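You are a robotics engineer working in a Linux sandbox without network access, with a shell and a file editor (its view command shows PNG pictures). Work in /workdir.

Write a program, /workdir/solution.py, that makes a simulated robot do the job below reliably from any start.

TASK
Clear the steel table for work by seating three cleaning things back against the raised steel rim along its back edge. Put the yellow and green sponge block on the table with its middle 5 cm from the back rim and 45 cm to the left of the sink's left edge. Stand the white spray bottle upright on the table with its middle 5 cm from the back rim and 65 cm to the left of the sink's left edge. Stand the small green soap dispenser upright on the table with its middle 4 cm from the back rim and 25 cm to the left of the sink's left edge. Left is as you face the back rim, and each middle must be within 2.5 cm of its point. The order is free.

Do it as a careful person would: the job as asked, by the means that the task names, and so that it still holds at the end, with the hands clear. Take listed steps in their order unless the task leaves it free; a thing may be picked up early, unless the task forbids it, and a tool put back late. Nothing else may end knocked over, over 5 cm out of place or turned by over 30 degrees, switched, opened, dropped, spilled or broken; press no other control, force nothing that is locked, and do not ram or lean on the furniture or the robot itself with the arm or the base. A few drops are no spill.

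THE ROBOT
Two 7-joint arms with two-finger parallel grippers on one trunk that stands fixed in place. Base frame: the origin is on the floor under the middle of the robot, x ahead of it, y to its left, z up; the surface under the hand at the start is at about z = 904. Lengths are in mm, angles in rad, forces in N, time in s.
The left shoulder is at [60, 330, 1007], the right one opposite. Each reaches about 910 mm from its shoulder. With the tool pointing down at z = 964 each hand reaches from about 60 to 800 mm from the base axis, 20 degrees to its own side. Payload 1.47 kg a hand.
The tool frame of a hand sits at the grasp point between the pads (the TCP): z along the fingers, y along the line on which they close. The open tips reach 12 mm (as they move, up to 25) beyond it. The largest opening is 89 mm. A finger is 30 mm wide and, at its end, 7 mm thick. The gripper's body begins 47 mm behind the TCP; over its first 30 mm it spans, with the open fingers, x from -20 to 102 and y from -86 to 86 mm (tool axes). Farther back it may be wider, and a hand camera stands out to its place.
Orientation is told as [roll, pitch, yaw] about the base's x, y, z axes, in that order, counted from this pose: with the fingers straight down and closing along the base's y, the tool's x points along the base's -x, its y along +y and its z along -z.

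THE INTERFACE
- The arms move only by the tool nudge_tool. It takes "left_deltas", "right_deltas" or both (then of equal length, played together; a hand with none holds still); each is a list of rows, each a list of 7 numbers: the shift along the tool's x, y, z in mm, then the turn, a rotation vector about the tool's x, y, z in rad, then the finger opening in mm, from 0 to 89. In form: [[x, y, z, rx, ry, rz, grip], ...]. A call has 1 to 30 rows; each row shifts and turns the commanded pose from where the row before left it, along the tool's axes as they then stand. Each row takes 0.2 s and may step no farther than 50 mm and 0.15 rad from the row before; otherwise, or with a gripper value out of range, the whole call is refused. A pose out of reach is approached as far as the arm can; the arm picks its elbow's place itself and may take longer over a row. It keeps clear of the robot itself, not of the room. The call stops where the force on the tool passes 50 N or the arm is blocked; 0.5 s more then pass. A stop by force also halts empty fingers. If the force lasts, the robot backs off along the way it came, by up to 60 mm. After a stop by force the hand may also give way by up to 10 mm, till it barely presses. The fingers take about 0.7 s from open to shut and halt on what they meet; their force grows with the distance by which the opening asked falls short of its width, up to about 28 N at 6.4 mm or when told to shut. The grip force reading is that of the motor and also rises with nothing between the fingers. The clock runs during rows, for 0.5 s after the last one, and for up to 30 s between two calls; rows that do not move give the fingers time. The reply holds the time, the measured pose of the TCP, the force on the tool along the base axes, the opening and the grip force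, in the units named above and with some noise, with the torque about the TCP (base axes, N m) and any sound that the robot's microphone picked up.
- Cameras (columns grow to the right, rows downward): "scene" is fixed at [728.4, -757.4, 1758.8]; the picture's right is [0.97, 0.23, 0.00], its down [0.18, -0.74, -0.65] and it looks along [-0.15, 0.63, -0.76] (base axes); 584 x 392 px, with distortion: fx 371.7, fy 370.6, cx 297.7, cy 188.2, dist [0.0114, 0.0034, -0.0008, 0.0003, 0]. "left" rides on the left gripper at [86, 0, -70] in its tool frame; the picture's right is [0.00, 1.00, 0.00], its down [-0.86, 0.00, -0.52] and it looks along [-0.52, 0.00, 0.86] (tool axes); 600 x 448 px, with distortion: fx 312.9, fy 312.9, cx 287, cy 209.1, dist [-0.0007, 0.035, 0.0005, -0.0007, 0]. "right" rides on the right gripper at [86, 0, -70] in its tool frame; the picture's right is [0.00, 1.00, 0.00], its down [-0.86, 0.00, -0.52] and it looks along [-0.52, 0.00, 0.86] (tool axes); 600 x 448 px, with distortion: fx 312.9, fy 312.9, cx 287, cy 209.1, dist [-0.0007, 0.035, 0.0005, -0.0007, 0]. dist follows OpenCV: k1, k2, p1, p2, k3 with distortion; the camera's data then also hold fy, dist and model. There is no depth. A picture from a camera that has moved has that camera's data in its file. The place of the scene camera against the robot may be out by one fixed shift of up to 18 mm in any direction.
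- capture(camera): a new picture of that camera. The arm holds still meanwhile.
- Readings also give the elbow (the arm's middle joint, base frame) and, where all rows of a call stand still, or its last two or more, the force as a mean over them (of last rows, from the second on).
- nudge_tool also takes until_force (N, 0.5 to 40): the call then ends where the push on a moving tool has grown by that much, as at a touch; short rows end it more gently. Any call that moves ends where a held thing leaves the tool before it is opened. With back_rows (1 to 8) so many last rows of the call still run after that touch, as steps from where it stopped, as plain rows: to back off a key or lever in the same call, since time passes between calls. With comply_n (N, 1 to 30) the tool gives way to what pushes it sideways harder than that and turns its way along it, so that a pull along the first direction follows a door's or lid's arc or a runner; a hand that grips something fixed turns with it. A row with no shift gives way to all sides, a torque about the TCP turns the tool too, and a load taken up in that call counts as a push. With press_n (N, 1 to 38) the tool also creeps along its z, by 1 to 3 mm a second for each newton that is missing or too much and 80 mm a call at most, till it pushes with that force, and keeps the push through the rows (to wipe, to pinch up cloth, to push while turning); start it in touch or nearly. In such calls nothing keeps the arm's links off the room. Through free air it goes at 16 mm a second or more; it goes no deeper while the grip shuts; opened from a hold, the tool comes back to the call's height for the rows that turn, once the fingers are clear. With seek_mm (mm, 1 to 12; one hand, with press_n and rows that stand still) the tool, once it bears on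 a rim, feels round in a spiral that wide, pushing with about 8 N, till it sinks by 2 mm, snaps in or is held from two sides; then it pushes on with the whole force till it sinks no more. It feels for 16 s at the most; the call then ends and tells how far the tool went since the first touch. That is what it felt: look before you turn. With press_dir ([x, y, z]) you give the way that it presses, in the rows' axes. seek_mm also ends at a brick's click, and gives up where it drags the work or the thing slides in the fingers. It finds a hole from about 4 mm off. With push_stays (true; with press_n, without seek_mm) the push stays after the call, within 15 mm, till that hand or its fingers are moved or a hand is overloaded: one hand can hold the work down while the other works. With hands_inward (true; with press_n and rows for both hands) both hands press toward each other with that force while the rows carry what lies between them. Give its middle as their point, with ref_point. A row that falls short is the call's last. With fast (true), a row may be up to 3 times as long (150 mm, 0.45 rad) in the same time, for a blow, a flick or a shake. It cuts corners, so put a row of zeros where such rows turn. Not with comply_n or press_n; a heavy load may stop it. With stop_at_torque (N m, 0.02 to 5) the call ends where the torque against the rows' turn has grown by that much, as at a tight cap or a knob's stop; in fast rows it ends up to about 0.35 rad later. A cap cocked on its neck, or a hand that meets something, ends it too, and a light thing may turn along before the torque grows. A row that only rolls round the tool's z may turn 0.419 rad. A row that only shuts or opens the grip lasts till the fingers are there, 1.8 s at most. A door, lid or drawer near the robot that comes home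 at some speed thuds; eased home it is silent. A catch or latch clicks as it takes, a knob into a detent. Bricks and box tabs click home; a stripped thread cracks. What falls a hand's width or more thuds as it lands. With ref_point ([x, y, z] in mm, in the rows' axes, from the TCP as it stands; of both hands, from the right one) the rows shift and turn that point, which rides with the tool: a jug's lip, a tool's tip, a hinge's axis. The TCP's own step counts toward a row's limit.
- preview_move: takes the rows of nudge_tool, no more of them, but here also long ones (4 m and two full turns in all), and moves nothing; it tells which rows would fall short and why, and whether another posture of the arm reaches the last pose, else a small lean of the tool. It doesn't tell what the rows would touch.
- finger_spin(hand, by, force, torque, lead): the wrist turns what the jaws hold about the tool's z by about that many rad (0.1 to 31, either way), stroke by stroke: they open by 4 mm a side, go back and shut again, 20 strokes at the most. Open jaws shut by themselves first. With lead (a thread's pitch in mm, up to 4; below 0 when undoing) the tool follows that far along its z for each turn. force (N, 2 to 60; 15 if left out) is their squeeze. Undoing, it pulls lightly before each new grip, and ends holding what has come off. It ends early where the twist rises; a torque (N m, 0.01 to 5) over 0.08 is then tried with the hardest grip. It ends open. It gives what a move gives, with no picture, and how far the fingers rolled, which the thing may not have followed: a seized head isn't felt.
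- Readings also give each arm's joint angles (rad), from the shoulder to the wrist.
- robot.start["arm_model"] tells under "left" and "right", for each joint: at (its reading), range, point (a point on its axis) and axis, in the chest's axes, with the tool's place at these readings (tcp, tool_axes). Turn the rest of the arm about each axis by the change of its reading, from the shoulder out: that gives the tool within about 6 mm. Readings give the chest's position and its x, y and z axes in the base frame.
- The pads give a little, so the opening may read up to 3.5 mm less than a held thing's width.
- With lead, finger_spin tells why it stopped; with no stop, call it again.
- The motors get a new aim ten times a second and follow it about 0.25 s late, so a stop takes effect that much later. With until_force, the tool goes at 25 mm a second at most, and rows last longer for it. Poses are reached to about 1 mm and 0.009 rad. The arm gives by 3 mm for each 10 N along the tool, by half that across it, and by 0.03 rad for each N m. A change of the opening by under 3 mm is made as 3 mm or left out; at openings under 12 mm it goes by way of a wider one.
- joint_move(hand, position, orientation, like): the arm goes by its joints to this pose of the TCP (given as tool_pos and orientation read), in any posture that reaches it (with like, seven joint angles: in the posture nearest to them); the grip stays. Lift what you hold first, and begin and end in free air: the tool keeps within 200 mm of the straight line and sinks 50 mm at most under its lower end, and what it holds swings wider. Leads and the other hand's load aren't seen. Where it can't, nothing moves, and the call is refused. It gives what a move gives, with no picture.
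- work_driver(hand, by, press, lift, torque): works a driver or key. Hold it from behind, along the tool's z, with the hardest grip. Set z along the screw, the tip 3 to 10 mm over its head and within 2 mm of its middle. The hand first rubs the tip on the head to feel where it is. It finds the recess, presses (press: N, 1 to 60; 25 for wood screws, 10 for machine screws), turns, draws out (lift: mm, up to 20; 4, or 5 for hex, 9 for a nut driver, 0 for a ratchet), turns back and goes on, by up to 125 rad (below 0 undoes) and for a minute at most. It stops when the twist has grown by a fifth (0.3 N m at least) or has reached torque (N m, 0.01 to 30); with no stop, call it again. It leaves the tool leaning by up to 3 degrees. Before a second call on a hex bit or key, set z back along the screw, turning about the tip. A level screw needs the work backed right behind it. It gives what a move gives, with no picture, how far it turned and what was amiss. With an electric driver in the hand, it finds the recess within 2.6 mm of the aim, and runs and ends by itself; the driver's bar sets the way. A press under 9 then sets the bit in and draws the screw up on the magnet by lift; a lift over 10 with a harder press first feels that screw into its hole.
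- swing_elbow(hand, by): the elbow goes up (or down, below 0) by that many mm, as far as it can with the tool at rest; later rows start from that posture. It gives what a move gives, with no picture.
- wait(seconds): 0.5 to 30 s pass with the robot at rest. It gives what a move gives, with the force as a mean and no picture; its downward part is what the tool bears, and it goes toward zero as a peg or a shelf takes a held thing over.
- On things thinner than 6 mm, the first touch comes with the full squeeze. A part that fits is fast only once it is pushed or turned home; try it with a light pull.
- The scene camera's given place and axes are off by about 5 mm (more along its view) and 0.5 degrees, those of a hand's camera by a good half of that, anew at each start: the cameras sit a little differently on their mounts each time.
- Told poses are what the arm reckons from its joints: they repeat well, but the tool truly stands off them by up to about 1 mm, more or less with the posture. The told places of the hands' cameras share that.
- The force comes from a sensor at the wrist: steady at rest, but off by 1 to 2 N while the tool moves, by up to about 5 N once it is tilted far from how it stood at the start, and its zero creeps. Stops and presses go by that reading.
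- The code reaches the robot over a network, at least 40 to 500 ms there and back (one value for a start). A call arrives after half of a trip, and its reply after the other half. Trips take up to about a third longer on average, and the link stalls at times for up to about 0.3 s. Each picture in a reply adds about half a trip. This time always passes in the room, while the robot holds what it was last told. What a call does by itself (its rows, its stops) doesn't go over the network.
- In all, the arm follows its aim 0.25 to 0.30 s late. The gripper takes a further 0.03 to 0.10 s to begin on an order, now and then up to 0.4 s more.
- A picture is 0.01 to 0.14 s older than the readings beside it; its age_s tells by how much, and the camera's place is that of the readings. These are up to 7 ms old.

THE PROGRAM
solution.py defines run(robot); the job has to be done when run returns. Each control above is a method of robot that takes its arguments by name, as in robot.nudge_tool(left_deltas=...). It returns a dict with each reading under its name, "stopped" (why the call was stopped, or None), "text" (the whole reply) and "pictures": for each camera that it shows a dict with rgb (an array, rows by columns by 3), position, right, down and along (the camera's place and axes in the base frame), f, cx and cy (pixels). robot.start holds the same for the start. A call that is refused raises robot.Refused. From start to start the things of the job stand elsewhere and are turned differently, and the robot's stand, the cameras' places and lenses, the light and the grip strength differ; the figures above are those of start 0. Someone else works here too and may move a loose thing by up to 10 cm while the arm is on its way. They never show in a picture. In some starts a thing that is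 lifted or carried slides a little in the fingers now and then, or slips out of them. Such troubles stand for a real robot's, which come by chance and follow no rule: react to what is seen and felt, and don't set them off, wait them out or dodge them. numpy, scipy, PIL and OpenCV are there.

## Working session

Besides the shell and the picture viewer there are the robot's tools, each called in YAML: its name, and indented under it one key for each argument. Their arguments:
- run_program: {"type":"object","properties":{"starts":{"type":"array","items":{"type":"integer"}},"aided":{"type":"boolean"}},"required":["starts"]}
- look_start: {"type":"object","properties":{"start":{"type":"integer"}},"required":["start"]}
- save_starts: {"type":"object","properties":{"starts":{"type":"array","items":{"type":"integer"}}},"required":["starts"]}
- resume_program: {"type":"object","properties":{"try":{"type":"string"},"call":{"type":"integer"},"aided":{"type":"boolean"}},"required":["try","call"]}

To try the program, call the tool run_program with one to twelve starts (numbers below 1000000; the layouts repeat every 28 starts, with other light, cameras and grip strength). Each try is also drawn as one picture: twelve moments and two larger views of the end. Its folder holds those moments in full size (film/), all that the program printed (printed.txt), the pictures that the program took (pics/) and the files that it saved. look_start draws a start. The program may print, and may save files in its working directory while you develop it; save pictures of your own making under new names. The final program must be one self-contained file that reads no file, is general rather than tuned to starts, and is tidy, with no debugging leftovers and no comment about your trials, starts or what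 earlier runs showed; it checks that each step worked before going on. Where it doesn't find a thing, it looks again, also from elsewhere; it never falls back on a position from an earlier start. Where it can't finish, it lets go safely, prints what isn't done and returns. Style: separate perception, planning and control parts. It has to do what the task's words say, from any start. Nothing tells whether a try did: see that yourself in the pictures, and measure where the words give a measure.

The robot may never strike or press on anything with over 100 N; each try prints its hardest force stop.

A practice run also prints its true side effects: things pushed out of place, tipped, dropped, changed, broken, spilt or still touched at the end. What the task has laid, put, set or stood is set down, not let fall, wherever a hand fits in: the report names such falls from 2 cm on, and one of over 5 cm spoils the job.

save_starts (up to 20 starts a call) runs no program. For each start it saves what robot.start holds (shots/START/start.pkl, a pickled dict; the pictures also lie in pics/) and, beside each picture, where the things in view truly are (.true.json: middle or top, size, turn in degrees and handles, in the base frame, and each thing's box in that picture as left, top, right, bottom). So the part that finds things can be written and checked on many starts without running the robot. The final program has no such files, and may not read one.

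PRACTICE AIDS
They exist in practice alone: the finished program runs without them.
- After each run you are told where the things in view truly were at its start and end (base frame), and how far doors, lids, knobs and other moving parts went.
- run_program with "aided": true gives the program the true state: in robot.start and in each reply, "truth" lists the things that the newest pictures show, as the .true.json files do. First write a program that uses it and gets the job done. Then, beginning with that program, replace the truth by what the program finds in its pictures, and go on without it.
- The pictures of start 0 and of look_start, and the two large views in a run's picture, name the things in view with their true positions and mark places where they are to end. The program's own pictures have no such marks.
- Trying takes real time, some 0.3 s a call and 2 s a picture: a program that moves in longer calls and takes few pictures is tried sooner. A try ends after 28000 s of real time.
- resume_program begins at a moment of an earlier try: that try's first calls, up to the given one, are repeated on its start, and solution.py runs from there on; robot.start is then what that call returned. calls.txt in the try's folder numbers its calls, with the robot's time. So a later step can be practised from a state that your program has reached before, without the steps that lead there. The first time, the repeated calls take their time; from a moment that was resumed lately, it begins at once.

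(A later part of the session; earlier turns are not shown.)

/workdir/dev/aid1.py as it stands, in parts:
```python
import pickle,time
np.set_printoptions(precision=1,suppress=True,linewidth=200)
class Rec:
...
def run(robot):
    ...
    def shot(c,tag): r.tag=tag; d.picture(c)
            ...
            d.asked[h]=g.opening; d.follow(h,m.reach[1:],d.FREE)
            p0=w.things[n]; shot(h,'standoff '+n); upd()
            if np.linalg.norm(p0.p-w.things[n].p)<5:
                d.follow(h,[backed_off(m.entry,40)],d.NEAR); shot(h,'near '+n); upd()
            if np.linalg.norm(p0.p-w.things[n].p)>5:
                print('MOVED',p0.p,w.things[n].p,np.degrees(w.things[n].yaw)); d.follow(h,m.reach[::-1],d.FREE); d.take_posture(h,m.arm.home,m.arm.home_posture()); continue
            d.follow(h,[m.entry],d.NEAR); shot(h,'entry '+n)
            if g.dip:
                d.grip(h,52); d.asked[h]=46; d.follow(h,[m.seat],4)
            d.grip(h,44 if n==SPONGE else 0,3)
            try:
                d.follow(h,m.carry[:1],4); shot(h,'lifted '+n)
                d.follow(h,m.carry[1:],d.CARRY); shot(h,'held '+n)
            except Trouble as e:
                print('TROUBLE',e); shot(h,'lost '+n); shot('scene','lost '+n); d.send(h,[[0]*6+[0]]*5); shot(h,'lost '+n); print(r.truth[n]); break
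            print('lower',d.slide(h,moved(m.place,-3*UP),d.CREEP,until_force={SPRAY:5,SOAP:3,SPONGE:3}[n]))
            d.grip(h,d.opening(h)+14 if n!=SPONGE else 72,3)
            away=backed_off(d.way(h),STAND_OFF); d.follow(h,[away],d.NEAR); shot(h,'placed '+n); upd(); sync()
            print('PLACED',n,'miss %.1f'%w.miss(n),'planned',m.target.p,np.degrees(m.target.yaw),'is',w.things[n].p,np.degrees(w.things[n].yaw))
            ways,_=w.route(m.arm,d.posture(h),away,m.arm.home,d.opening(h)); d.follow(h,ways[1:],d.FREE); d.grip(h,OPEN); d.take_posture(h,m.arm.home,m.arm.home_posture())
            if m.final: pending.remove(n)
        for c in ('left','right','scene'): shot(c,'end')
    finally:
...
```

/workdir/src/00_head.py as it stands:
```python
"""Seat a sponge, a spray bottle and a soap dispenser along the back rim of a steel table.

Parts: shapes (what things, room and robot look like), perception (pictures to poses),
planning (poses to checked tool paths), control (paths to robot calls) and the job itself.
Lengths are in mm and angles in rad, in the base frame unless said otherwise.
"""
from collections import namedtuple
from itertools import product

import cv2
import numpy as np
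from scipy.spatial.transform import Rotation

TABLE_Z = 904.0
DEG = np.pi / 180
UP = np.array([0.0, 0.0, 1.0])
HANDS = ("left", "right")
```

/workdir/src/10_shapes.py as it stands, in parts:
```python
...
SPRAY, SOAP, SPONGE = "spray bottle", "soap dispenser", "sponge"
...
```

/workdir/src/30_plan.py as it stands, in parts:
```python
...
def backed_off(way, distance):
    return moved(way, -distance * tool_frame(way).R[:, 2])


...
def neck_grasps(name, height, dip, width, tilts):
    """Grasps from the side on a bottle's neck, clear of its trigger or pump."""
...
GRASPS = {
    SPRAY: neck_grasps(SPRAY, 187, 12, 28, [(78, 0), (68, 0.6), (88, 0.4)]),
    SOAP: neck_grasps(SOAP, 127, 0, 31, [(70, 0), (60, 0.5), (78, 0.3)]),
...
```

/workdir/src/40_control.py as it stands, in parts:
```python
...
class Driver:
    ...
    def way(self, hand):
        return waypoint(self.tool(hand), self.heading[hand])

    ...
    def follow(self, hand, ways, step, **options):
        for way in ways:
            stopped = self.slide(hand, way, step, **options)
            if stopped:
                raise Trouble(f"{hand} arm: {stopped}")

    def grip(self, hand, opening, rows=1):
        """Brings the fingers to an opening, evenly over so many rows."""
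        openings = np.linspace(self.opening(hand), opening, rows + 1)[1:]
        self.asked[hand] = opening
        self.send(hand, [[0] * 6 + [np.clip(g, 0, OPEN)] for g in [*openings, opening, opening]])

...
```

run_program:
  starts: [0]
  aided: true

```text
start 0: the program ran to its end; ended at 147 s after 80 calls; force stops 0; side effects: none; picture: runs/010_start0/film.png
truly, at the start (base frame, mm): sponge middle [615.0, -109.0, 920.0]; steel table top top [540.0, -20.0, 904.0], turned -90.0 degrees; spray bottle middle [506.0, 177.0, 1039.0], turned -90.0 degrees; soap dispenser middle [461.0, -301.0, 972.0], turned -90.0 degrees; soap dispenser pump middle [461.0, -291.0, 1062.0], slid to -0.0 (shut 0.0, open 13.0)
truly, at the end (base frame, mm): sponge middle [826.0, -41.0, 920.0]; steel table top top [540.0, -20.0, 904.0], turned -90.0 degrees; spray bottle middle [833.0, 161.0, 1039.0], turned -102.0 degrees; soap dispenser middle [836.0, -240.0, 972.0], turned -110.0 degrees
truly, parts that move: soap dispenser pump slides from 0 (shut) to 13 (open) mm: -0 at the start, -0 to -0 on the way, -0 at the end; spray bottle trigger turns from 0 (shut) to 20 (open) degrees: -0 at the start, -0 to -0 on the way, -0 at the end; tap spout turns from 0 (shut) to 140 (open) degrees: 0 at the start, 0 to 0 on the way, 0 at the end; tap lever turns from 0 (shut) to 42 (open) degrees: 0 at the start, 0 to 0 on the way, 0 at the end
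.05, 0.01] g 88.8 0.1 ([836.0, -240.0, 972.0], -110.0, 0)
    105.1 r [400.5, -297.0, 1414.3] F [0.3, -0.2, 0.0] M [0.02, 0.08, -0.01] g 88.8 0.0 ([836.0, -240.0, 972.0], -110.0, 0)
MOVE sponge right True [90.  0. 48.] [-0.  0. 48.]
    108.9 r [615.3, -177.8, 1244.1] F [0.2, -0.4, 0.7] M [-0.01, 0.05, 0.09] g 88.8 0.0 ([615.0, -109.0, 920.0], None, None)
    111.5 r [613.6, -178.9, 991.2] F [-0.4, -0.2, 0.0] M [0.05, -0.01, 0.01] g 88.8 0.1 ([615.0, -109.0, 920.0], None, None)
    113.9 r [615.0, -145.1, 961.6] F [-0.1, -0.2, 0.3] M [0.02, 0.02, 0.05] g 88.8 0.1 ([615.0, -109.0, 920.0], None, None)
    116.2 r [615.2, -114.9, 933.9] F [0.0, -0.6, 0.3] M [0.05, 0.03, 0.06] g 88.8 0.1 ([615.0, -109.0, 920.0], None, None)
    118.8 r [616.1, -115.0, 935.5] F [-0.4, -1.3, 3.6] M [0.05, 0.02, 0.05] g 45.1 8.0 ([616.0, -107.0, 920.0], None, None)
    120.5 r [613.6, -114.3, 947.9] F [-0.2, -0.1, 0.3] M [0.0, 0.01, 0.05] g 44.7 6.3 ([614.0, -106.0, 929.0], None, None)
    124.9 r [775.3, -39.6, 951.7] F [0.3, -0.4, -0.3] M [0.06, 0.04, 0.02] g 44.7 6.2 ([784.0, -40.0, 933.0], None, None)
    126.7 r [819.8, -40.1, 948.6] F [0.1, -0.2, -0.2] M [0.04, 0.04, 0.0] g 44.7 6.3 ([829.0, -40.0, 930.0], None, None)
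    130.1 r [819.9, -40.5, 937.6] F [0.0, -0.4, 2.0] M [0.04, 0.05, 0.02] g 45.1 6.9 ([829.0, -41.0, 921.0], None, None) stopped in row 14 (right hand): the force on the tool changed by as much as was asked; the commanded pose now lies on the row's line, as far along as the tool got
lower stopped in row 14 (right hand): the force on the tool changed by as much as was asked; the commanded pose now lies on the row's line, as far along as the tool got
    131.7 r [819.6, -40.3, 937.4] F [0.2, -0.4, -0.1] M [0.05, 0.06, 0.02] g 72.0 0.0 ([826.0, -41.0, 920.0], None, None)
    134.9 r [757.3, -40.3, 994.1] F [0.2, -0.5, -0.4] M [0.06, 0.02, 0.03] g 72.0 0.0 ([826.0, -41.0, 920.0], None, None)
PLACED sponge miss 4.1 planned [826. -40. 904.] 0.0 is [826. -41. 904.] 179.3634064240365
    137.4 r [756.0, -40.6, 1244.5] F [-0.1, 0.3, -0.1] M [-0.01, 0.01, -0.05] g 72.0 0.0 ([826.0, -41.0, 920.0], None, None)
    141.2 r [399.8, -297.3, 1413.1] F [0.3, -0.3, 0.0] M [0.04, 0.09, 0.01] g 72.0 0.0 ([826.0, -41.0, 920.0], None, None)
    142.7 r [399.9, -297.4, 1412.9] F [0.1, -0.4, 0.3] M [0.05, 0.11, 0.01] g 88.8 0.1 ([826.0, -41.0, 920.0], None, None)
    146.9 r [400.5, -297.6, 1414.0] F [0.1, 0.2, 0.1] M [0.0, 0.08, -0.05] g 88.8 0.1 ([826.0, -41.0, 920.0], None, None)
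```

```bash
cd /workdir && cut -c1-200 runs/010_start0/printed.txt | sed -n 9,62p
```

```text
MOVE spray bottle left True [45.  0. 78.] [35.  0. 78.]
    22.6 l [539.4, 165.7, 1274.1] F [-0.8, -0.1, 0.3] M [-0.05, -0.03, -0.08] g 65.9 0.0 ([506.0, 177.0, 1039.0], -90.0, 0)
    24.6 l [440.4, 109.1, 1243.9] F [-1.1, 0.1, 0.4] M [-0.07, 0.03, -0.16] g 65.9 0.0 ([506.0, 177.0, 1039.0], -90.0, 0)
    26.6 l [440.5, 109.3, 1098.8] F [-1.0, 0.1, 0.4] M [-0.07, 0.04, -0.14] g 65.9 0.0 ([506.0, 177.0, 1039.0], -90.0, 0)
    28.9 l [472.9, 140.4, 1088.8] F [-1.1, 0.0, 0.4] M [-0.06, 0.02, -0.15] g 65.9 0.0 ([506.0, 177.0, 1039.0], -90.0, 0)
    31.0 l [499.5, 167.6, 1081.3] F [-1.1, 0.1, 0.1] M [-0.03, 0.0, -0.16] g 65.9 0.0 ([506.0, 177.0, 1039.0], -90.0, 0)
    32.5 l [499.4, 167.5, 1081.2] F [-1.1, 0.0, 0.3] M [-0.05, 0.02, -0.15] g 52.1 0.1 ([506.0, 177.0, 1039.0], -90.0, 0)
    33.7 l [499.4, 167.7, 1092.8] F [-1.2, 0.0, 0.3] M [-0.05, 0.01, -0.16] g 46.0 0.0 ([506.0, 177.0, 1039.0], -90.0, 0)
    35.8 l [499.6, 168.0, 1092.8] F [-2.0, 0.1, 0.3] M [-0.04, 0.04, -0.14] g 34.9 27.4 ([506.0, 177.0, 1039.0], -90.0, 0)
    37.8 l [499.7, 167.2, 1108.3] F [-0.9, 0.1, -7.4] M [-0.14, 0.11, -0.14] g 30.9 28.0 ([507.0, 177.0, 1050.0], -92.0, 1)
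    43.3 l [777.0, 151.5, 1108.6] F [-1.5, -0.2, -7.3] M [-0.11, 0.11, -0.13] g 30.9 27.2 ([786.0, 160.0, 1050.0], -102.0, 0)
    45.9 l [822.1, 152.7, 1110.4] F [-0.9, -0.1, -7.4] M [-0.12, 0.12, -0.11] g 30.9 28.4 ([831.0, 161.0, 1052.0], -102.0, 1)
    50.1 l [822.5, 152.5, 1097.5] F [-0.3, 0.9, -3.0] M [-0.12, 0.02, -0.15] g 30.9 27.3 ([831.0, 161.0, 1039.0], -102.0, 1) stopped in row 17 (left hand): the force on the tool changed by as much as 
lower stopped in row 17 (left hand): the force on the tool changed by as much as was asked; the commanded pose now lies on the row's line, as far along as the tool got
    53.2 l [823.1, 152.3, 1096.7] F [-1.1, -0.1, 0.5] M [-0.07, 0.04, -0.13] g 44.3 0.1 ([833.0, 161.0, 1039.0], -102.0, 0)
    56.5 l [755.1, 105.0, 1114.2] F [-1.2, 0.0, 0.5] M [-0.07, 0.04, -0.14] g 44.3 0.0 ([833.0, 161.0, 1039.0], -102.0, 0)
PLACED spray bottle miss 3.2 planned [829.5 157.  904. ] 80.0 is [832.4 158.1 904. ] 78.0
    58.6 l [687.4, 125.7, 1243.6] F [-1.0, -0.1, 0.4] M [-0.05, 0.03, -0.11] g 44.3 0.1 ([833.0, 161.0, 1039.0], -102.0, 0)
    61.8 l [400.3, 296.8, 1413.0] F [-0.2, -0.3, 0.3] M [0.01, 0.01, 0.02] g 44.3 0.2 ([833.0, 161.0, 1039.0], -102.0, 0)
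    63.4 l [400.2, 296.8, 1413.0] F [-0.7, -0.2, 0.5] M [0.0, -0.02, 0.0] g 88.8 0.2 ([833.0, 161.0, 1039.0], -102.0, 0)
    64.3 l [399.9, 297.0, 1414.4] F [-0.4, -0.2, 0.7] M [0.0, 0.02, 0.01] g 88.8 0.1 ([833.0, 161.0, 1039.0], -102.0, 0)
MOVE soap dispenser right True [75.  0. 70.] [55.  0. 70.]
    68.2 r [438.3, -385.8, 1244.0] F [0.1, -0.4, 0.5] M [-0.01, 0.06, 0.09] g 65.9 0.1 ([461.0, -301.0, 972.0], -90.0, 0)
    70.4 r [437.8, -387.6, 1062.9] F [0.3, -0.4, 0.2] M [0.03, 0.06, 0.11] g 65.9 0.0 ([461.0, -301.0, 972.0], -90.0, 0)
    72.7 r [449.5, -345.4, 1047.4] F [0.0, -0.3, 0.3] M [0.02, 0.06, 0.08] g 65.9 0.1 ([461.0, -301.0, 972.0], -90.0, 0)
    74.8 r [458.8, -309.2, 1034.6] F [0.1, -0.4, 0.2] M [0.04, 0.06, 0.09] g 65.9 0.1 ([461.0, -301.0, 972.0], -90.0, 0)
    76.9 r [458.7, -309.3, 1034.6] F [-0.1, -0.6, 0.4] M [0.01, 0.05, 0.1] g 30.9 28.0 ([461.0, -301.0, 973.0], -90.0, 0)
    78.7 r [459.0, -309.4, 1049.5] F [-0.1, -0.4, -2.6] M [0.02, 0.05, 0.06] g 30.9 27.7 ([461.0, -301.0, 987.0], -89.0, 0)
    85.0 r [786.5, -247.1, 1051.6] F [0.2, -0.5, -2.7] M [0.05, 0.1, 0.12] g 30.9 27.5 ([792.0, -241.0, 989.0], -110.0, 0)
    87.0 r [831.2, -247.0, 1049.7] F [0.1, -0.3, -2.4] M [0.0, 0.11, 0.08] g 30.9 28.0 ([836.0, -241.0, 987.0], -110.0, 1)
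    91.2 r [831.2, -247.1, 1035.0] F [0.0, -0.4, 0.3] M [0.05, 0.04, 0.08] g 30.9 27.7 ([836.0, -240.0, 973.0], -110.0, 0) stopped in row 17 (right hand): the force on the tool changed by as much as w
lower stopped in row 17 (right hand): the force on the tool changed by as much as was asked; the commanded pose now lies on the row's line, as far along as the tool got
    93.4 r [831.2, -247.2, 1035.0] F [0.1, -0.4, 0.3] M [0.03, 0.09, 0.1] g 44.7 0.0 ([836.0, -240.0, 972.0], -110.0, 0)
    96.6 r [786.3, -312.3, 1063.4] F [0.3, -0.4, 0.0] M [0.06, 0.08, 0.11] g 44.7 0.1 ([836.0, -240.0, 972.0], -110.0, 0)
PLACED soap dispenser miss 4.0 planned [ 836.4 -240.   904. ] 70.0 is [ 836. -240.  904.] 70.0
    98.9 r [784.6, -312.9, 1244.3] F [0.4, -0.5, 0.1] M [0.05, 0.09, 0.12] g 44.7 0.1 ([836.0, -240.0, 972.0], -110.0, 0)
    102.3 r [400.6, -297.3, 1413.9] F [0.3, -0.4, -0.3] M [0.05, 0.05, 0.02] g 44.7 0.1 ([836.0, -240.0, 972.0], -110.0, 0)
    103.9 r [400.6, -297.3, 1414.1] F [0.1, -0.4, -0.1] M [0.05, 0.05, 0.01] g 88.8 0.1 ([836.0, -240.0, 972.0], -110.0, 0)
    105.1 r [400.5, -297.0, 1414.3] F [0.3, -0.2, 0.0] M [0.02, 0.08, -0.01] g 88.8 0.0 ([836.0, -240.0, 972.0], -110.0, 0)
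MOVE sponge right True [90.  0. 48.] [-0.  0. 48.]
    108.9 r [615.3, -177.8, 1244.1] F [0.2, -0.4, 0.7] M [-0.01, 0.05, 0.09] g 88.8 0.0 ([615.0, -109.0, 920.0], None, None)
    111.5 r [613.6, -178.9, 991.2] F [-0.4, -0.2, 0.0] M [0.05, -0.01, 0.01] g 88.8 0.1 ([615.0, -109.0, 920.0], None, None)
    113.9 r [615.0, -145.1, 961.6] F [-0.1, -0.2, 0.3] M [0.02, 0.02, 0.05] g 88.8 0.1 ([615.0, -109.0, 920.0], None, None)
    116.2 r [615.2, -114.9, 933.9] F [0.0, -0.6, 0.3] M [0.05, 0.03, 0.06] g 88.8 0.1 ([615.0, -109.0, 920.0], None, None)
    118.8 r [616.1, -115.0, 935.5] F [-0.4, -1.3, 3.6] M [0.05, 0.02, 0.05] g 45.1 8.0 ([616.0, -107.0, 920.0], None, None)
    120.5 r [613.6, -114.3, 947.9] F [-0.2, -0.1, 0.3] M [0.0, 0.01, 0.05] g 44.7 6.3 ([614.0, -106.0, 929.0], None, None)
    124.9 r [775.3, -39.6, 951.7] F [0.3, -0.4, -0.3] M [0.06, 0.04, 0.02] g 44.7 6.2 ([784.0, -40.0, 933.0], None, None)
    126.7 r [819.8, -40.1, 948.6] F [0.1, -0.2, -0.2] M [0.04, 0.04, 0.0] g 44.7 6.3 ([829.0, -40.0, 930.0], None, None)
    130.1 r [819.9, -40.5, 937.6] F [0.0, -0.4, 2.0] M [0.04, 0.05, 0.02] g 45.1 6.9 ([829.0, -41.0, 921.0], None, None) stopped in row 14 (right hand): the force on the tool changed by as much as was
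lower stopped in row 14 (right hand): the force on the tool changed by as much as was asked; the commanded pose now lies on the row's line, as far along as the tool got
    131.7 r [819.6, -40.3, 937.4] F [0.2, -0.4, -0.1] M [0.05, 0.06, 0.02] g 72.0 0.0 ([826.0, -41.0, 920.0], None, None)
    134.9 r [757.3, -40.3, 994.1] F [0.2, -0.5, -0.4] M [0.06, 0.02, 0.03] g 72.0 0.0 ([826.0, -41.0, 920.0], None, None)
PLACED sponge miss 4.1 planned [826. -40. 904.] 0.0 is [826. -41. 904.] 179.3634064240365
    137.4 r [756.0, -40.6, 1244.5] F [-0.1, 0.3, -0.1] M [-0.01, 0.01, -0.05] g 72.0 0.0 ([826.0, -41.0, 920.0], None, None)
```

View /workdir/runs/010_start0/film.png

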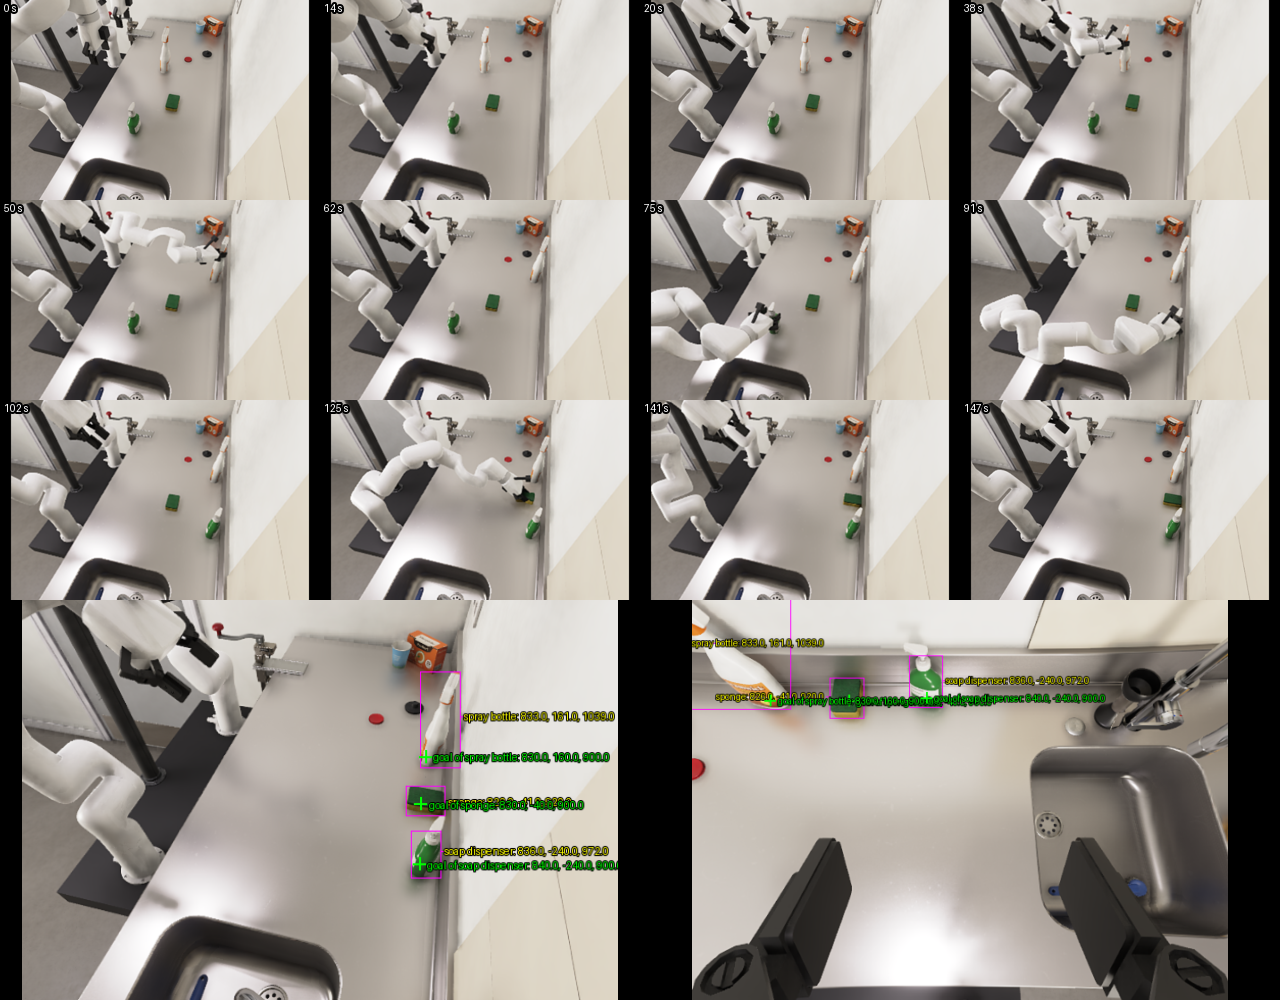

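```bash
cd /workdir && python3 - <<'E'
s=open('dev/aid1.py').read()
s=s.replace("import pickle,time","import pickle,time,builtins\nLOG=open('log.txt','w')\ndef print(*a): builtins.print(*a,file=LOG,flush=True)")
s=s.replace("d.grip(h,52); d.asked[h]=46; d.follow(h,[m.seat],4)","d.grip(h,52); d.asked[h]=45; d.follow(h,[m.seat],4)")
s=s.replace("print(r.truth[n]); break","print(r.truth[n]); d.grip(h,70); d.follow(h,[backed_off(d.way(h),60)],8); shot(h,'lost2 '+n); shot('scene','lost2 '+n); break")
open('dev/aid1.py','w').write(s)
s=open('src/30_plan.py').read()
s=s.replace("neck_grasps(SPRAY, 187, 12, 28,","neck_grasps(SPRAY, 195, 19, 31,")
open('src/30_plan.py','w').write(s)
E
cat src/00_head.py src/10_shapes.py src/30_plan.py src/40_control.py dev/aid1.py > solution.py
```

```text
(no output)
```

run_program:
  starts: [1,3,4,5,6,7,8,9]
  aided: true

```text
start 1: the program ran to its end; ended at 171 s after 82 calls; force stops 0; side effects: none; picture: runs/011_start1/film.png
truly, at the start (base frame, mm): sponge middle [355.0, 91.0, 920.0]; steel table top top [490.0, 30.0, 904.0], turned -90.0 degrees; spray bottle middle [202.0, 271.0, 1039.0], turned -90.0 degrees; soap dispenser middle [233.0, -33.0, 972.0], turned -90.0 degrees; soap dispenser pump middle [233.0, -23.0, 1062.0], slid to -0.0 (shut 0.0, open 13.0); red jar lid middle [398.0, 418.0, 907.0], turned -90.0 degrees
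truly, at the end (base frame, mm): sponge middle [775.0, 10.0, 920.0]; steel table top top [490.0, 30.0, 904.0], turned -90.0 degrees; spray bottle middle [777.0, 212.0, 1039.0], turned -130.0 degrees; soap dispenser middle [790.0, -190.0, 972.0], turned 100.0 degrees
truly, parts that move: soap dispenser pump slides from 0 (shut) to 13 (open) mm: -0 at the start, -0 to -0 on the way, -0 at the end; spray bottle trigger turns from 0 (shut) to 20 (open) degrees: -0 at the start, -0 to -0 on the way, -0 at the end; silver drive wheel turns from 0 (shut) to 360 (open) degrees: 0 at the start, 0 to 0 on the way, 0 at the end; can opener crank turns from 0 (shut) to 360 (open) degrees: 0 at the start, 0 to 0 on the way, 0 at the end; can opener head slides from 0 (shut) to 100 (open) mm: -0 at the start, -0 to -0 on the way, -0 at the end

start 3: the program crashed; ended at 60 s after 31 calls; force stops 0; side effects: spray trigger is still touched; picture: runs/011_start3/film.png
truly, at the start (base frame, mm): sponge middle [258.0, 418.0, 920.0]; steel table top top [490.0, 130.0, 904.0], turned -90.0 degrees; spray bottle middle [446.0, 463.0, 1039.0], turned -90.0 degrees; soap dispenser middle [534.0, 19.0, 972.0], turned -90.0 degrees; soap dispenser pump middle [534.0, 29.0, 1062.0], slid to -0.0 (shut 0.0, open 13.0); spray bottle trigger middle [446.0, 500.0, 1129.0], turned to -0.0 degrees (shut 0.0, open 20.0)
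truly, at the end (base frame, mm): sponge middle [258.0, 418.0, 920.0]; steel table top top [490.0, 130.0, 904.0], turned -90.0 degrees; spray bottle middle [741.0, 404.0, 1061.0], turned -93.0 degrees; soap dispenser middle [534.0, 19.0, 972.0], turned -90.0 degrees; spray bottle trigger middle [737.0, 411.0, 1158.0], turned to -0.0 degrees (shut 0.0, open 20.0); sink plug middle [711.0, 537.0, 918.0], turned -90.0 degrees; tap spout middle [632.0, -564.0, 1200.0], turned to 0.0 degrees (shut 0.0, open 140.0); soap dispenser pump middle [534.0, 29.0, 1062.0], slid to -0.0 (shut 0.0, open 13.0)
truly, parts that move: soap dispenser pump slides from 0 (shut) to 13 (open) mm: -0 at the start, -0 to -0 on the way, -0 at the end; spray bottle trigger turns from 0 (shut) to 20 (open) degrees: -0 at the start, -0 to -0 on the way, -0 at the end; tap spout turns from 0 (shut) to 140 (open) degrees: 0 at the start, 0 to 0 on the way, 0 at the end; can opener head slides from 0 (shut) to 100 (open) mm: -0 at the start, -0 to -0 on the way, -0 at the end; can opener crank turns from 0 (shut) to 360 (open) degrees: 0 at the start, 0 to 0 on the way, 0 at the end; tea box lid turns from 0 (shut) to 105 (open) degrees: 2.9 at the start, 2.9 to 2.9 on the way, 2.9 at the end
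Traceback (most recent call last):
  File "solution.py", line 824, in run
    ways,_=w.route(m.arm,d.posture(h),away,m.arm.home,d.opening(h)); d.follow(h,ways[1:],d.FREE); d.grip(h,OPEN); d.take_posture(h,m.arm.home,m.arm.home_posture())
    ^^^^^^
TypeError: cannot unpack non-iterable NoneType object

start 4: the program crashed; ended at 34 s after 20 calls; force stops 0; side effects: spray trigger is still touched; picture: runs/011_start4/film.png
truly, at the start (base frame, mm): sponge middle [542.0, 3.0, 920.0]; steel table top top [540.0, -20.0, 904.0], turned -90.0 degrees; spray bottle middle [722.0, 152.0, 1039.0], turned -90.0 degrees; soap dispenser middle [627.0, -228.0, 972.0], turned -90.0 degrees; soap dispenser pump middle [627.0, -218.0, 1062.0], slid to -0.0 (shut 0.0, open 13.0); red jar lid middle [621.0, 300.0, 907.0], turned -90.0 degrees
truly, at the end (base frame, mm): sponge middle [542.0, 3.0, 920.0]; steel table top top [540.0, -20.0, 904.0], turned -90.0 degrees; spray bottle middle [722.0, 152.0, 1039.0], turned -89.0 degrees; soap dispenser middle [627.0, -228.0, 972.0], turned -90.0 degrees; spray bottle trigger middle [722.0, 189.0, 1129.0], turned to -0.0 degrees (shut 0.0, open 20.0); red jar lid middle [621.0, 300.0, 907.0], turned -90.0 degrees; sink plug middle [761.0, 387.0, 918.0], turned -90.0 degrees; soap dispenser pump middle [627.0, -218.0, 1062.0], slid to -0.0 (shut 0.0, open 13.0)
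truly, parts that move: soap dispenser pump slides from 0 (shut) to 13 (open) mm: -0 at the start, -0 to -0 on the way, -0 at the end; spray bottle trigger turns from 0 (shut) to 20 (open) degrees: -0 at the start, -0 to -0 on the way, -0 at the end
Traceback (most recent call last):
  File "solution.py", line 813, in run
    d.grip(h,52); d.asked[h]=45; d.follow(h,[m.seat],4)
                                 ~~~~~~~~^^^^^^^^^^^^^^
  File "solution.py", line 736, in follow
    raise Trouble(f"{hand} arm: {stopped}")
<run_path>.Trouble: left arm: stopped in row 5 (left hand): the held thing left the tool; the commanded pose is now the measured one

start 5: the program crashed; ended at 35 s after 21 calls; force stops 0; side effects: none; picture: runs/011_start5/film.png
truly, at the start (base frame, mm): sponge middle [553.0, -418.0, 920.0]; steel table top top [590.0, -20.0, 904.0], turned -90.0 degrees; spray bottle middle [614.0, -50.0, 1039.0], turned -90.0 degrees; soap dispenser middle [316.0, -456.0, 972.0], turned -90.0 degrees; soap dispenser pump middle [316.0, -446.0, 1062.0], slid to -0.0 (shut 0.0, open 13.0); red jar lid middle [498.0, 133.0, 907.0], turned -90.0 degrees
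truly, at the end (base frame, mm): sponge middle [553.0, -418.0, 920.0]; spray bottle middle [614.0, -50.0, 1039.0], turned -91.0 degrees; soap dispenser middle [316.0, -456.0, 972.0], turned -90.0 degrees; spray bottle trigger middle [615.0, -14.0, 1129.0], turned to -0.0 degrees (shut 0.0, open 20.0); red jar lid middle [498.0, 133.0, 907.0], turned -90.0 degrees; soap dispenser pump middle [316.0, -446.0, 1062.0], slid to -0.0 (shut 0.0, open 13.0)
truly, parts that move: soap dispenser pump slides from 0 (shut) to 13 (open) mm: -0 at the start, -0 to -0 on the way, -0 at the end; spray bottle trigger turns from 0 (shut) to 20 (open) degrees: -0 at the start, -0 to -0 on the way, -0 at the end
Traceback (most recent call last):
  File "solution.py", line 813, in run
    d.grip(h,52); d.asked[h]=45; d.follow(h,[m.seat],4)
                                 ~~~~~~~~^^^^^^^^^^^^^^
  File "solution.py", line 736, in follow
    raise Trouble(f"{hand} arm: {stopped}")
<run_path>.Trouble: left arm: stopped in row 4 (left hand): the held thing left the tool; the commanded pose is now the measured one

start 6: the program crashed; ended at 64 s after 31 calls; force stops 0; side effects: spray trigger is still touched; picture: runs/011_start6/film.png
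truly, at the start (base frame, mm): sponge middle [706.0, 148.0, 920.0]; steel table top top [490.0, 230.0, 904.0], turned -90.0 degrees; spray bottle middle [396.0, 442.0, 1039.0], turned -90.0 degrees; soap dispenser middle [331.0, -15.0, 972.0], turned -90.0 degrees; soap dispenser pump middle [331.0, -5.0, 1062.0], slid to -0.0 (shut 0.0, open 13.0); spray bottle trigger middle [396.0, 479.0, 1129.0], turned to -0.0 degrees (shut 0.0, open 20.0)
truly, at the end (base frame, mm): sponge middle [706.0, 148.0, 920.0]; steel table top top [490.0, 230.0, 904.0], turned -90.0 degrees; spray bottle middle [726.0, 498.0, 1059.0], turned -85.0 degrees; soap dispenser middle [331.0, -15.0, 972.0], turned -90.0 degrees; spray bottle trigger middle [722.0, 500.0, 1156.0], turned to -0.0 degrees (shut 0.0, open 20.0); sink plug middle [711.0, 637.0, 918.0], turned -90.0 degrees; red jar lid middle [467.0, 550.0, 907.0], turned -90.0 degrees; tap spout middle [632.0, -464.0, 1200.0], turned to 0.0 degrees (shut 0.0, open 140.0)
truly, parts that move: soap dispenser pump slides from 0 (shut) to 13 (open) mm: -0 at the start, -0 to -0 on the way, -0 at the end; spray bottle trigger turns from 0 (shut) to 20 (open) degrees: -0 at the start, -0 to -0 on the way, -0 at the end; tap spout turns from 0 (shut) to 140 (open) degrees: 0 at the start, 0 to 0 on the way, 0 at the end; can opener head slides from 0 (shut) to 100 (open) mm: -0 at the start, -0 to -0 on the way, -0 at the end; can opener crank turns from 0 (shut) to 360 (open) degrees: 0 at the start, 0 to 0 on the way, 0 at the end
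Traceback (most recent call last):
  File "solution.py", line 824, in run
    ways,_=w.route(m.arm,d.posture(h),away,m.arm.home,d.opening(h)); d.follow(h,ways[1:],d.FREE); d.grip(h,OPEN); d.take_posture(h,m.arm.home,m.arm.home_posture())
    ^^^^^^
TypeError: cannot unpack non-iterable NoneType object

start 7: the program crashed; ended at 64 s after 30 calls; force stops 0; side effects: spray trigger is still touched; picture: runs/011_start7/film.png
truly, at the start (base frame, mm): sponge middle [188.0, -62.0, 920.0]; steel table top top [490.0, 30.0, 904.0], turned -90.0 degrees; spray bottle middle [631.0, 228.0, 1039.0], turned -90.0 degrees; soap dispenser middle [569.0, -280.0, 972.0], turned -90.0 degrees; spray bottle trigger middle [631.0, 265.0, 1129.0], turned to -0.0 degrees (shut 0.0, open 20.0); red jar lid middle [398.0, 264.0, 907.0], turned -90.0 degrees; soap dispenser pump middle [569.0, -270.0, 1062.0], slid to -0.0 (shut 0.0, open 13.0)
truly, at the end (base frame, mm): sponge middle [188.0, -62.0, 920.0]; steel table top top [490.0, 30.0, 904.0], turned -90.0 degrees; spray bottle middle [744.0, 305.0, 1060.0], turned -95.0 degrees; soap dispenser middle [569.0, -280.0, 972.0], turned -90.0 degrees; spray bottle trigger middle [739.0, 309.0, 1158.0], turned to -0.0 degrees (shut 0.0, open 20.0); sink plug middle [711.0, 437.0, 918.0], turned -90.0 degrees; soap dispenser pump middle [569.0, -270.0, 1062.0], slid to -0.0 (shut 0.0, open 13.0); red jar lid middle [398.0, 264.0, 907.0], turned -90.0 degrees
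truly, parts that move: spray bottle trigger turns from 0 (shut) to 20 (open) degrees: -0 at the start, -0 to -0 on the way, -0 at the end; soap dispenser pump slides from 0 (shut) to 13 (open) mm: -0 at the start, -0 to -0 on the way, -0 at the end
Traceback (most recent call last):
  File "solution.py", line 824, in run
    ways,_=w.route(m.arm,d.posture(h),away,m.arm.home,d.opening(h)); d.follow(h,ways[1:],d.FREE); d.grip(h,OPEN); d.take_posture(h,m.arm.home,m.arm.home_posture())
    ^^^^^^
TypeError: cannot unpack non-iterable NoneType object

start 8: the program crashed; ended at 34 s after 20 calls; force stops 0; side effects: none; picture: runs/011_start8/film.png
truly, at the start (base frame, mm): sponge middle [360.0, 94.0, 920.0]; steel table top top [490.0, -70.0, 904.0], turned -90.0 degrees; spray bottle middle [653.0, 151.0, 1039.0], turned -90.0 degrees; soap dispenser middle [652.0, -432.0, 972.0], turned -90.0 degrees; spray bottle trigger middle [653.0, 188.0, 1129.0], turned to -0.0 degrees (shut 0.0, open 20.0); red jar lid middle [470.0, 250.0, 907.0], turned -90.0 degrees; soap dispenser pump middle [652.0, -422.0, 1062.0], slid to -0.0 (shut 0.0, open 13.0)
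truly, at the end (base frame, mm): sponge middle [360.0, 94.0, 920.0]; steel table top top [490.0, -70.0, 904.0], turned -90.0 degrees; spray bottle middle [654.0, 151.0, 1039.0], turned -92.0 degrees; soap dispenser middle [652.0, -432.0, 972.0], turned -90.0 degrees; spray bottle trigger middle [655.0, 188.0, 1129.0], turned to -0.0 degrees (shut 0.0, open 20.0); sink plug middle [711.0, 337.0, 918.0], turned -90.0 degrees; red jar lid middle [470.0, 250.0, 907.0], turned -90.0 degrees
truly, parts that move: spray bottle trigger turns from 0 (shut) to 20 (open) degrees: -0 at the start, -0 to -0 on the way, -0 at the end; soap dispenser pump slides from 0 (shut) to 13 (open) mm: -0 at the start, -0 to -0 on the way, -0 at the end
Traceback (most recent call last):
  File "solution.py", line 813, in run
    d.grip(h,52); d.asked[h]=45; d.follow(h,[m.seat],4)
                                 ~~~~~~~~^^^^^^^^^^^^^^
  File "solution.py", line 736, in follow
    raise Trouble(f"{hand} arm: {stopped}")
<run_path>.Trouble: right arm: stopped in row 5 (right hand): the held thing left the tool; the commanded pose is now the measured one

start 9: the program ran to its end; ended at 179 s after 82 calls; force stops 0; side effects: none; picture: runs/011_start9/film.png
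truly, at the start (base frame, mm): sponge middle [216.0, -155.0, 920.0]; steel table top top [490.0, 30.0, 904.0], turned -90.0 degrees; spray bottle middle [248.0, 177.0, 1039.0], turned -90.0 degrees; soap dispenser middle [462.0, -251.0, 972.0], turned -90.0 degrees; soap dispenser pump middle [462.0, -241.0, 1062.0], slid to -0.0 (shut 0.0, open 13.0); spray bottle trigger middle [248.0, 214.0, 1129.0], turned to -0.0 degrees (shut 0.0, open 20.0); red jar lid middle [398.0, 307.0, 907.0], turned -90.0 degrees
truly, at the end (base frame, mm): sponge middle [776.0, 10.0, 920.0]; steel table top top [490.0, 30.0, 904.0], turned -90.0 degrees; spray bottle middle [780.0, 210.0, 1039.0], turned -110.0 degrees; soap dispenser middle [789.0, -189.0, 972.0], turned -100.0 degrees
truly, parts that move: soap dispenser pump slides from 0 (shut) to 13 (open) mm: -0 at the start, -0 to -0 on the way, -0 at the end; spray bottle trigger turns from 0 (shut) to 20 (open) degrees: -0 at the start, -0 to -0 on the way, -0 at the end; tap spout turns from 0 (shut) to 140 (open) degrees: 0 at the start, 0 to 0 on the way, 0 at the end; tap lever turns from 0 (shut) to 42 (open) degrees: 0 at the start, 0 to 0 on the way, 0 at the end; tap temperature knob turns from 0 (shut) to 90 (open) degrees: -0 at the start, -0 to -0 on the way, -0 at the end
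```

```bash
cd /workdir && for s in 3 4 5 6; do echo == $s; grep -A22 -m1 "^MOVE" runs/011_start$s/log.txt | cut -c1-215 | sed -e '2,4d'; done; for s in 1 9; do grep -h "MOVE\|PLACED\|TROU" runs/011_start$s/log.txt; done; grep -h "^MOVE" runs/011_start[78]/log.txt
```

```text
== 3
MOVE spray bottle left True [-60.   0.  78.] [-60.   0.  78.]
    30.4 l [422.3, 501.7, 1090.5] F [-0.5, 0.3, -0.2] M [-0.03, -0.02, 0.05] g 66.0 0.0 ([446.0, 463.0, 1039.0], -90.0, 0)
    32.7 l [441.9, 467.3, 1082.4] F [-0.3, 0.5, -0.3] M [-0.04, -0.02, 0.0] g 66.0 0.0 ([446.0, 463.0, 1039.0], -90.0, 0)
    34.3 l [441.9, 467.4, 1082.3] F [-0.3, 0.7, -0.1] M [-0.03, -0.01, -0.01] g 52.0 0.1 ([446.0, 463.0, 1039.0], -90.0, 0)
    36.3 l [441.8, 467.9, 1099.9] F [-0.5, 0.5, -6.9] M [-0.28, 0.03, 0.01] g 44.9 0.1 ([449.0, 484.0, 1046.0], -89.0, 17)
    39.5 l [441.4, 468.6, 1101.1] F [-0.8, 0.5, -2.2] M [-0.22, -0.09, 0.06] g 30.8 17.0 ([439.0, 482.0, 1048.0], -86.0, 18)
    42.0 l [441.1, 467.1, 1116.6] F [-0.5, 0.5, -8.1] M [-0.21, -0.07, 0.03] g 30.8 17.2 ([438.0, 481.0, 1064.0], -86.0, 18)
    48.4 l [731.5, 315.9, 1118.2] F [-0.8, 0.6, -8.3] M [-0.24, -0.12, 0.08] g 30.8 16.6 ([729.0, 330.0, 1067.0], -85.0, 18)
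    50.2 l [776.0, 314.1, 1116.9] F [-0.5, 0.3, -8.3] M [-0.21, -0.09, 0.06] g 30.8 17.0 ([773.0, 328.0, 1066.0], -85.0, 18)
    54.6 l [775.3, 314.5, 1097.6] F [-0.7, 0.4, -7.2] M [-0.2, -0.08, 0.06] g 30.8 16.5 ([772.0, 329.0, 1047.0], -86.0, 18)
lower None
    56.6 l [775.6, 314.4, 1096.9] F [-0.8, 0.8, -3.2] M [-0.14, 0.0, 0.03] g 44.4 0.3 ([776.0, 331.0, 1046.0], -86.0, 18)
    59.8 l [733.9, 386.3, 1113.7] F [-0.6, 0.3, -8.3] M [-0.29, 0.06, 0.05] g 44.4 0.0 ([741.0, 408.0, 1060.0], -93.0, 21)
PLACED spray bottle miss 103.1 planned [780. 307. 904.] 90.0 is [739.8 402.  904. ] 87.0
== 4
MOVE spray bottle left True [-15.   0.  78.] [-15.   0.  78.]
    30.9 l [713.5, 151.7, 1081.7] F [-0.3, 0.7, 0.1] M [0.0, 0.01, -0.11] g 66.0 0.1 ([722.0, 152.0, 1039.0], -90.0, 0)
    32.7 l [713.3, 151.7, 1081.9] F [-0.3, 0.8, 0.1] M [0.0, 0.02, -0.13] g 52.0 0.1 ([722.0, 152.0, 1039.0], -90.0, 0)
    34.2 l [713.4, 151.5, 1094.8] F [0.0, 0.7, -0.2] M [-0.01, 0.03, -0.16] g 44.4 0.1 ([722.0, 152.0, 1039.0], -89.0, 0) stopped in row 5 (left hand): the held thing left the tool; the commanded pose is now the mea
== 5
MOVE spray bottle left True [15.  0. 78.] [15.  0. 78.]
    30.2 l [567.4, -65.7, 1090.0] F [3.0, 2.1, -1.0] M [-0.13, 0.06, -0.21] g 65.9 0.1 ([614.0, -50.0, 1039.0], -90.0, 0)
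    32.5 l [605.2, -56.0, 1081.2] F [2.8, 2.0, -1.1] M [-0.12, 0.02, -0.19] g 65.9 0.0 ([614.0, -50.0, 1039.0], -90.0, 0)
    34.0 l [605.2, -55.8, 1081.3] F [2.8, 2.1, -1.2] M [-0.12, 0.01, -0.21] g 51.9 0.1 ([614.0, -50.0, 1039.0], -90.0, 0)
    35.2 l [605.4, -55.3, 1093.1] F [2.7, 2.1, -1.2] M [-0.12, 0.01, -0.21] g 44.8 0.0 ([614.0, -50.0, 1039.0], -91.0, 0) stopped in row 4 (left hand): the held thing left the tool; the commanded pose is now the mea
== 6
MOVE spray bottle left True [-60.   0.  78.] [-50.   0.  78.]
    32.4 l [372.0, 480.4, 1090.3] F [-0.6, 0.1, 1.5] M [0.2, 0.08, 0.07] g 66.0 0.1 ([396.0, 442.0, 1039.0], -90.0, 0)
    34.7 l [391.7, 445.8, 1081.9] F [-0.6, 0.3, 1.4] M [0.17, 0.07, 0.04] g 66.0 0.0 ([396.0, 442.0, 1039.0], -90.0, 0)
    36.5 l [391.7, 446.0, 1082.0] F [-0.7, 0.4, 1.5] M [0.19, 0.08, 0.05] g 52.0 0.1 ([396.0, 442.0, 1039.0], -90.0, 0)
    38.5 l [391.0, 446.5, 1099.5] F [-0.8, -0.1, -4.8] M [-0.02, 0.14, 0.07] g 44.9 0.0 ([398.0, 457.0, 1046.0], -89.0, 13)
    41.5 l [391.5, 447.2, 1100.9] F [-0.7, 0.2, -0.3] M [0.06, 0.05, 0.06] g 31.3 27.9 ([389.0, 458.0, 1047.0], -87.0, 16)
    44.2 l [391.3, 446.5, 1117.2] F [-0.8, 0.1, -6.5] M [0.0, -0.01, 0.09] g 30.3 25.4 ([386.0, 461.0, 1063.0], -86.0, 19)
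    51.0 l [730.4, 413.3, 1114.6] F [-1.0, 0.3, -6.5] M [0.0, -0.02, 0.08] g 30.3 25.4 ([723.0, 427.0, 1061.0], -76.0, 20)
    52.9 l [774.7, 414.2, 1116.6] F [-0.9, 0.4, -6.1] M [0.01, -0.03, 0.08] g 30.3 25.7 ([767.0, 428.0, 1063.0], -76.0, 20)
    57.4 l [775.5, 412.8, 1100.1] F [-0.7, 0.4, -2.9] M [0.03, 0.01, 0.05] g 30.3 25.7 ([768.0, 426.0, 1046.0], -76.0, 19)
lower None
    60.1 l [775.5, 412.4, 1099.3] F [-1.0, 0.4, -2.6] M [0.03, 0.15, 0.05] g 43.9 0.1 ([771.0, 429.0, 1046.0], -77.0, 19)
    63.4 l [721.9, 475.6, 1114.8] F [-0.8, 0.2, -6.5] M [-0.1, 0.15, 0.07] g 43.9 0.1 ([727.0, 498.0, 1059.0], -85.0, 21)
PLACED spray bottle miss 101.9 planned [780.5 407.  904. ] 100.0 is [727.3 494.  904. ] 95.0
MOVE spray bottle right True [75.  0. 68.] [35.  0. 68.]
PLACED spray bottle miss 3.6 planned [773.  207.7 904. ] 50.0 is [775.1 209.7 904. ] 50.0
MOVE soap dispenser right True [135.   0.  60.] [-35.   0.  60.]
PLACED soap dispenser miss 0.0 planned [ 789.4 -190.   904. ] -80.00000000000003 is [ 790. -190.  904.] -80.00000000000003
MOVE sponge right True [90.  0. 48.] [60.  0. 48.]
PLACED sponge miss 5.0 planned [775.1  10.  904. ] 59.99999999999999 is [775.  10. 904.] -119.98163936884934
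MOVE spray bottle left True [60.  0. 68.] [40.  0. 68.]
PLACED spray bottle miss 0.0 planned [779.  207.2 904. ] 70.0 is [779.  207.2 904. ] 70.0
MOVE soap dispenser right True [75.  0. 70.] [65.  0. 70.]
PLACED soap dispenser miss 1.4 planned [ 789.4 -190.   904. ] 80.0 is [ 789. -189.  904.] 80.0
MOVE sponge left True [-90.   0.  38.] [-0.  0. 38.]
PLACED sponge miss 4.0 planned [776.  10. 904.] 180.0 is [776.  10. 904.] -179.3634064240365
MOVE spray bottle left True [-60.   0.  78.] [-60.   0.  78.]
MOVE spray bottle right True [30.  0. 78.] [30.  0. 78.]
```

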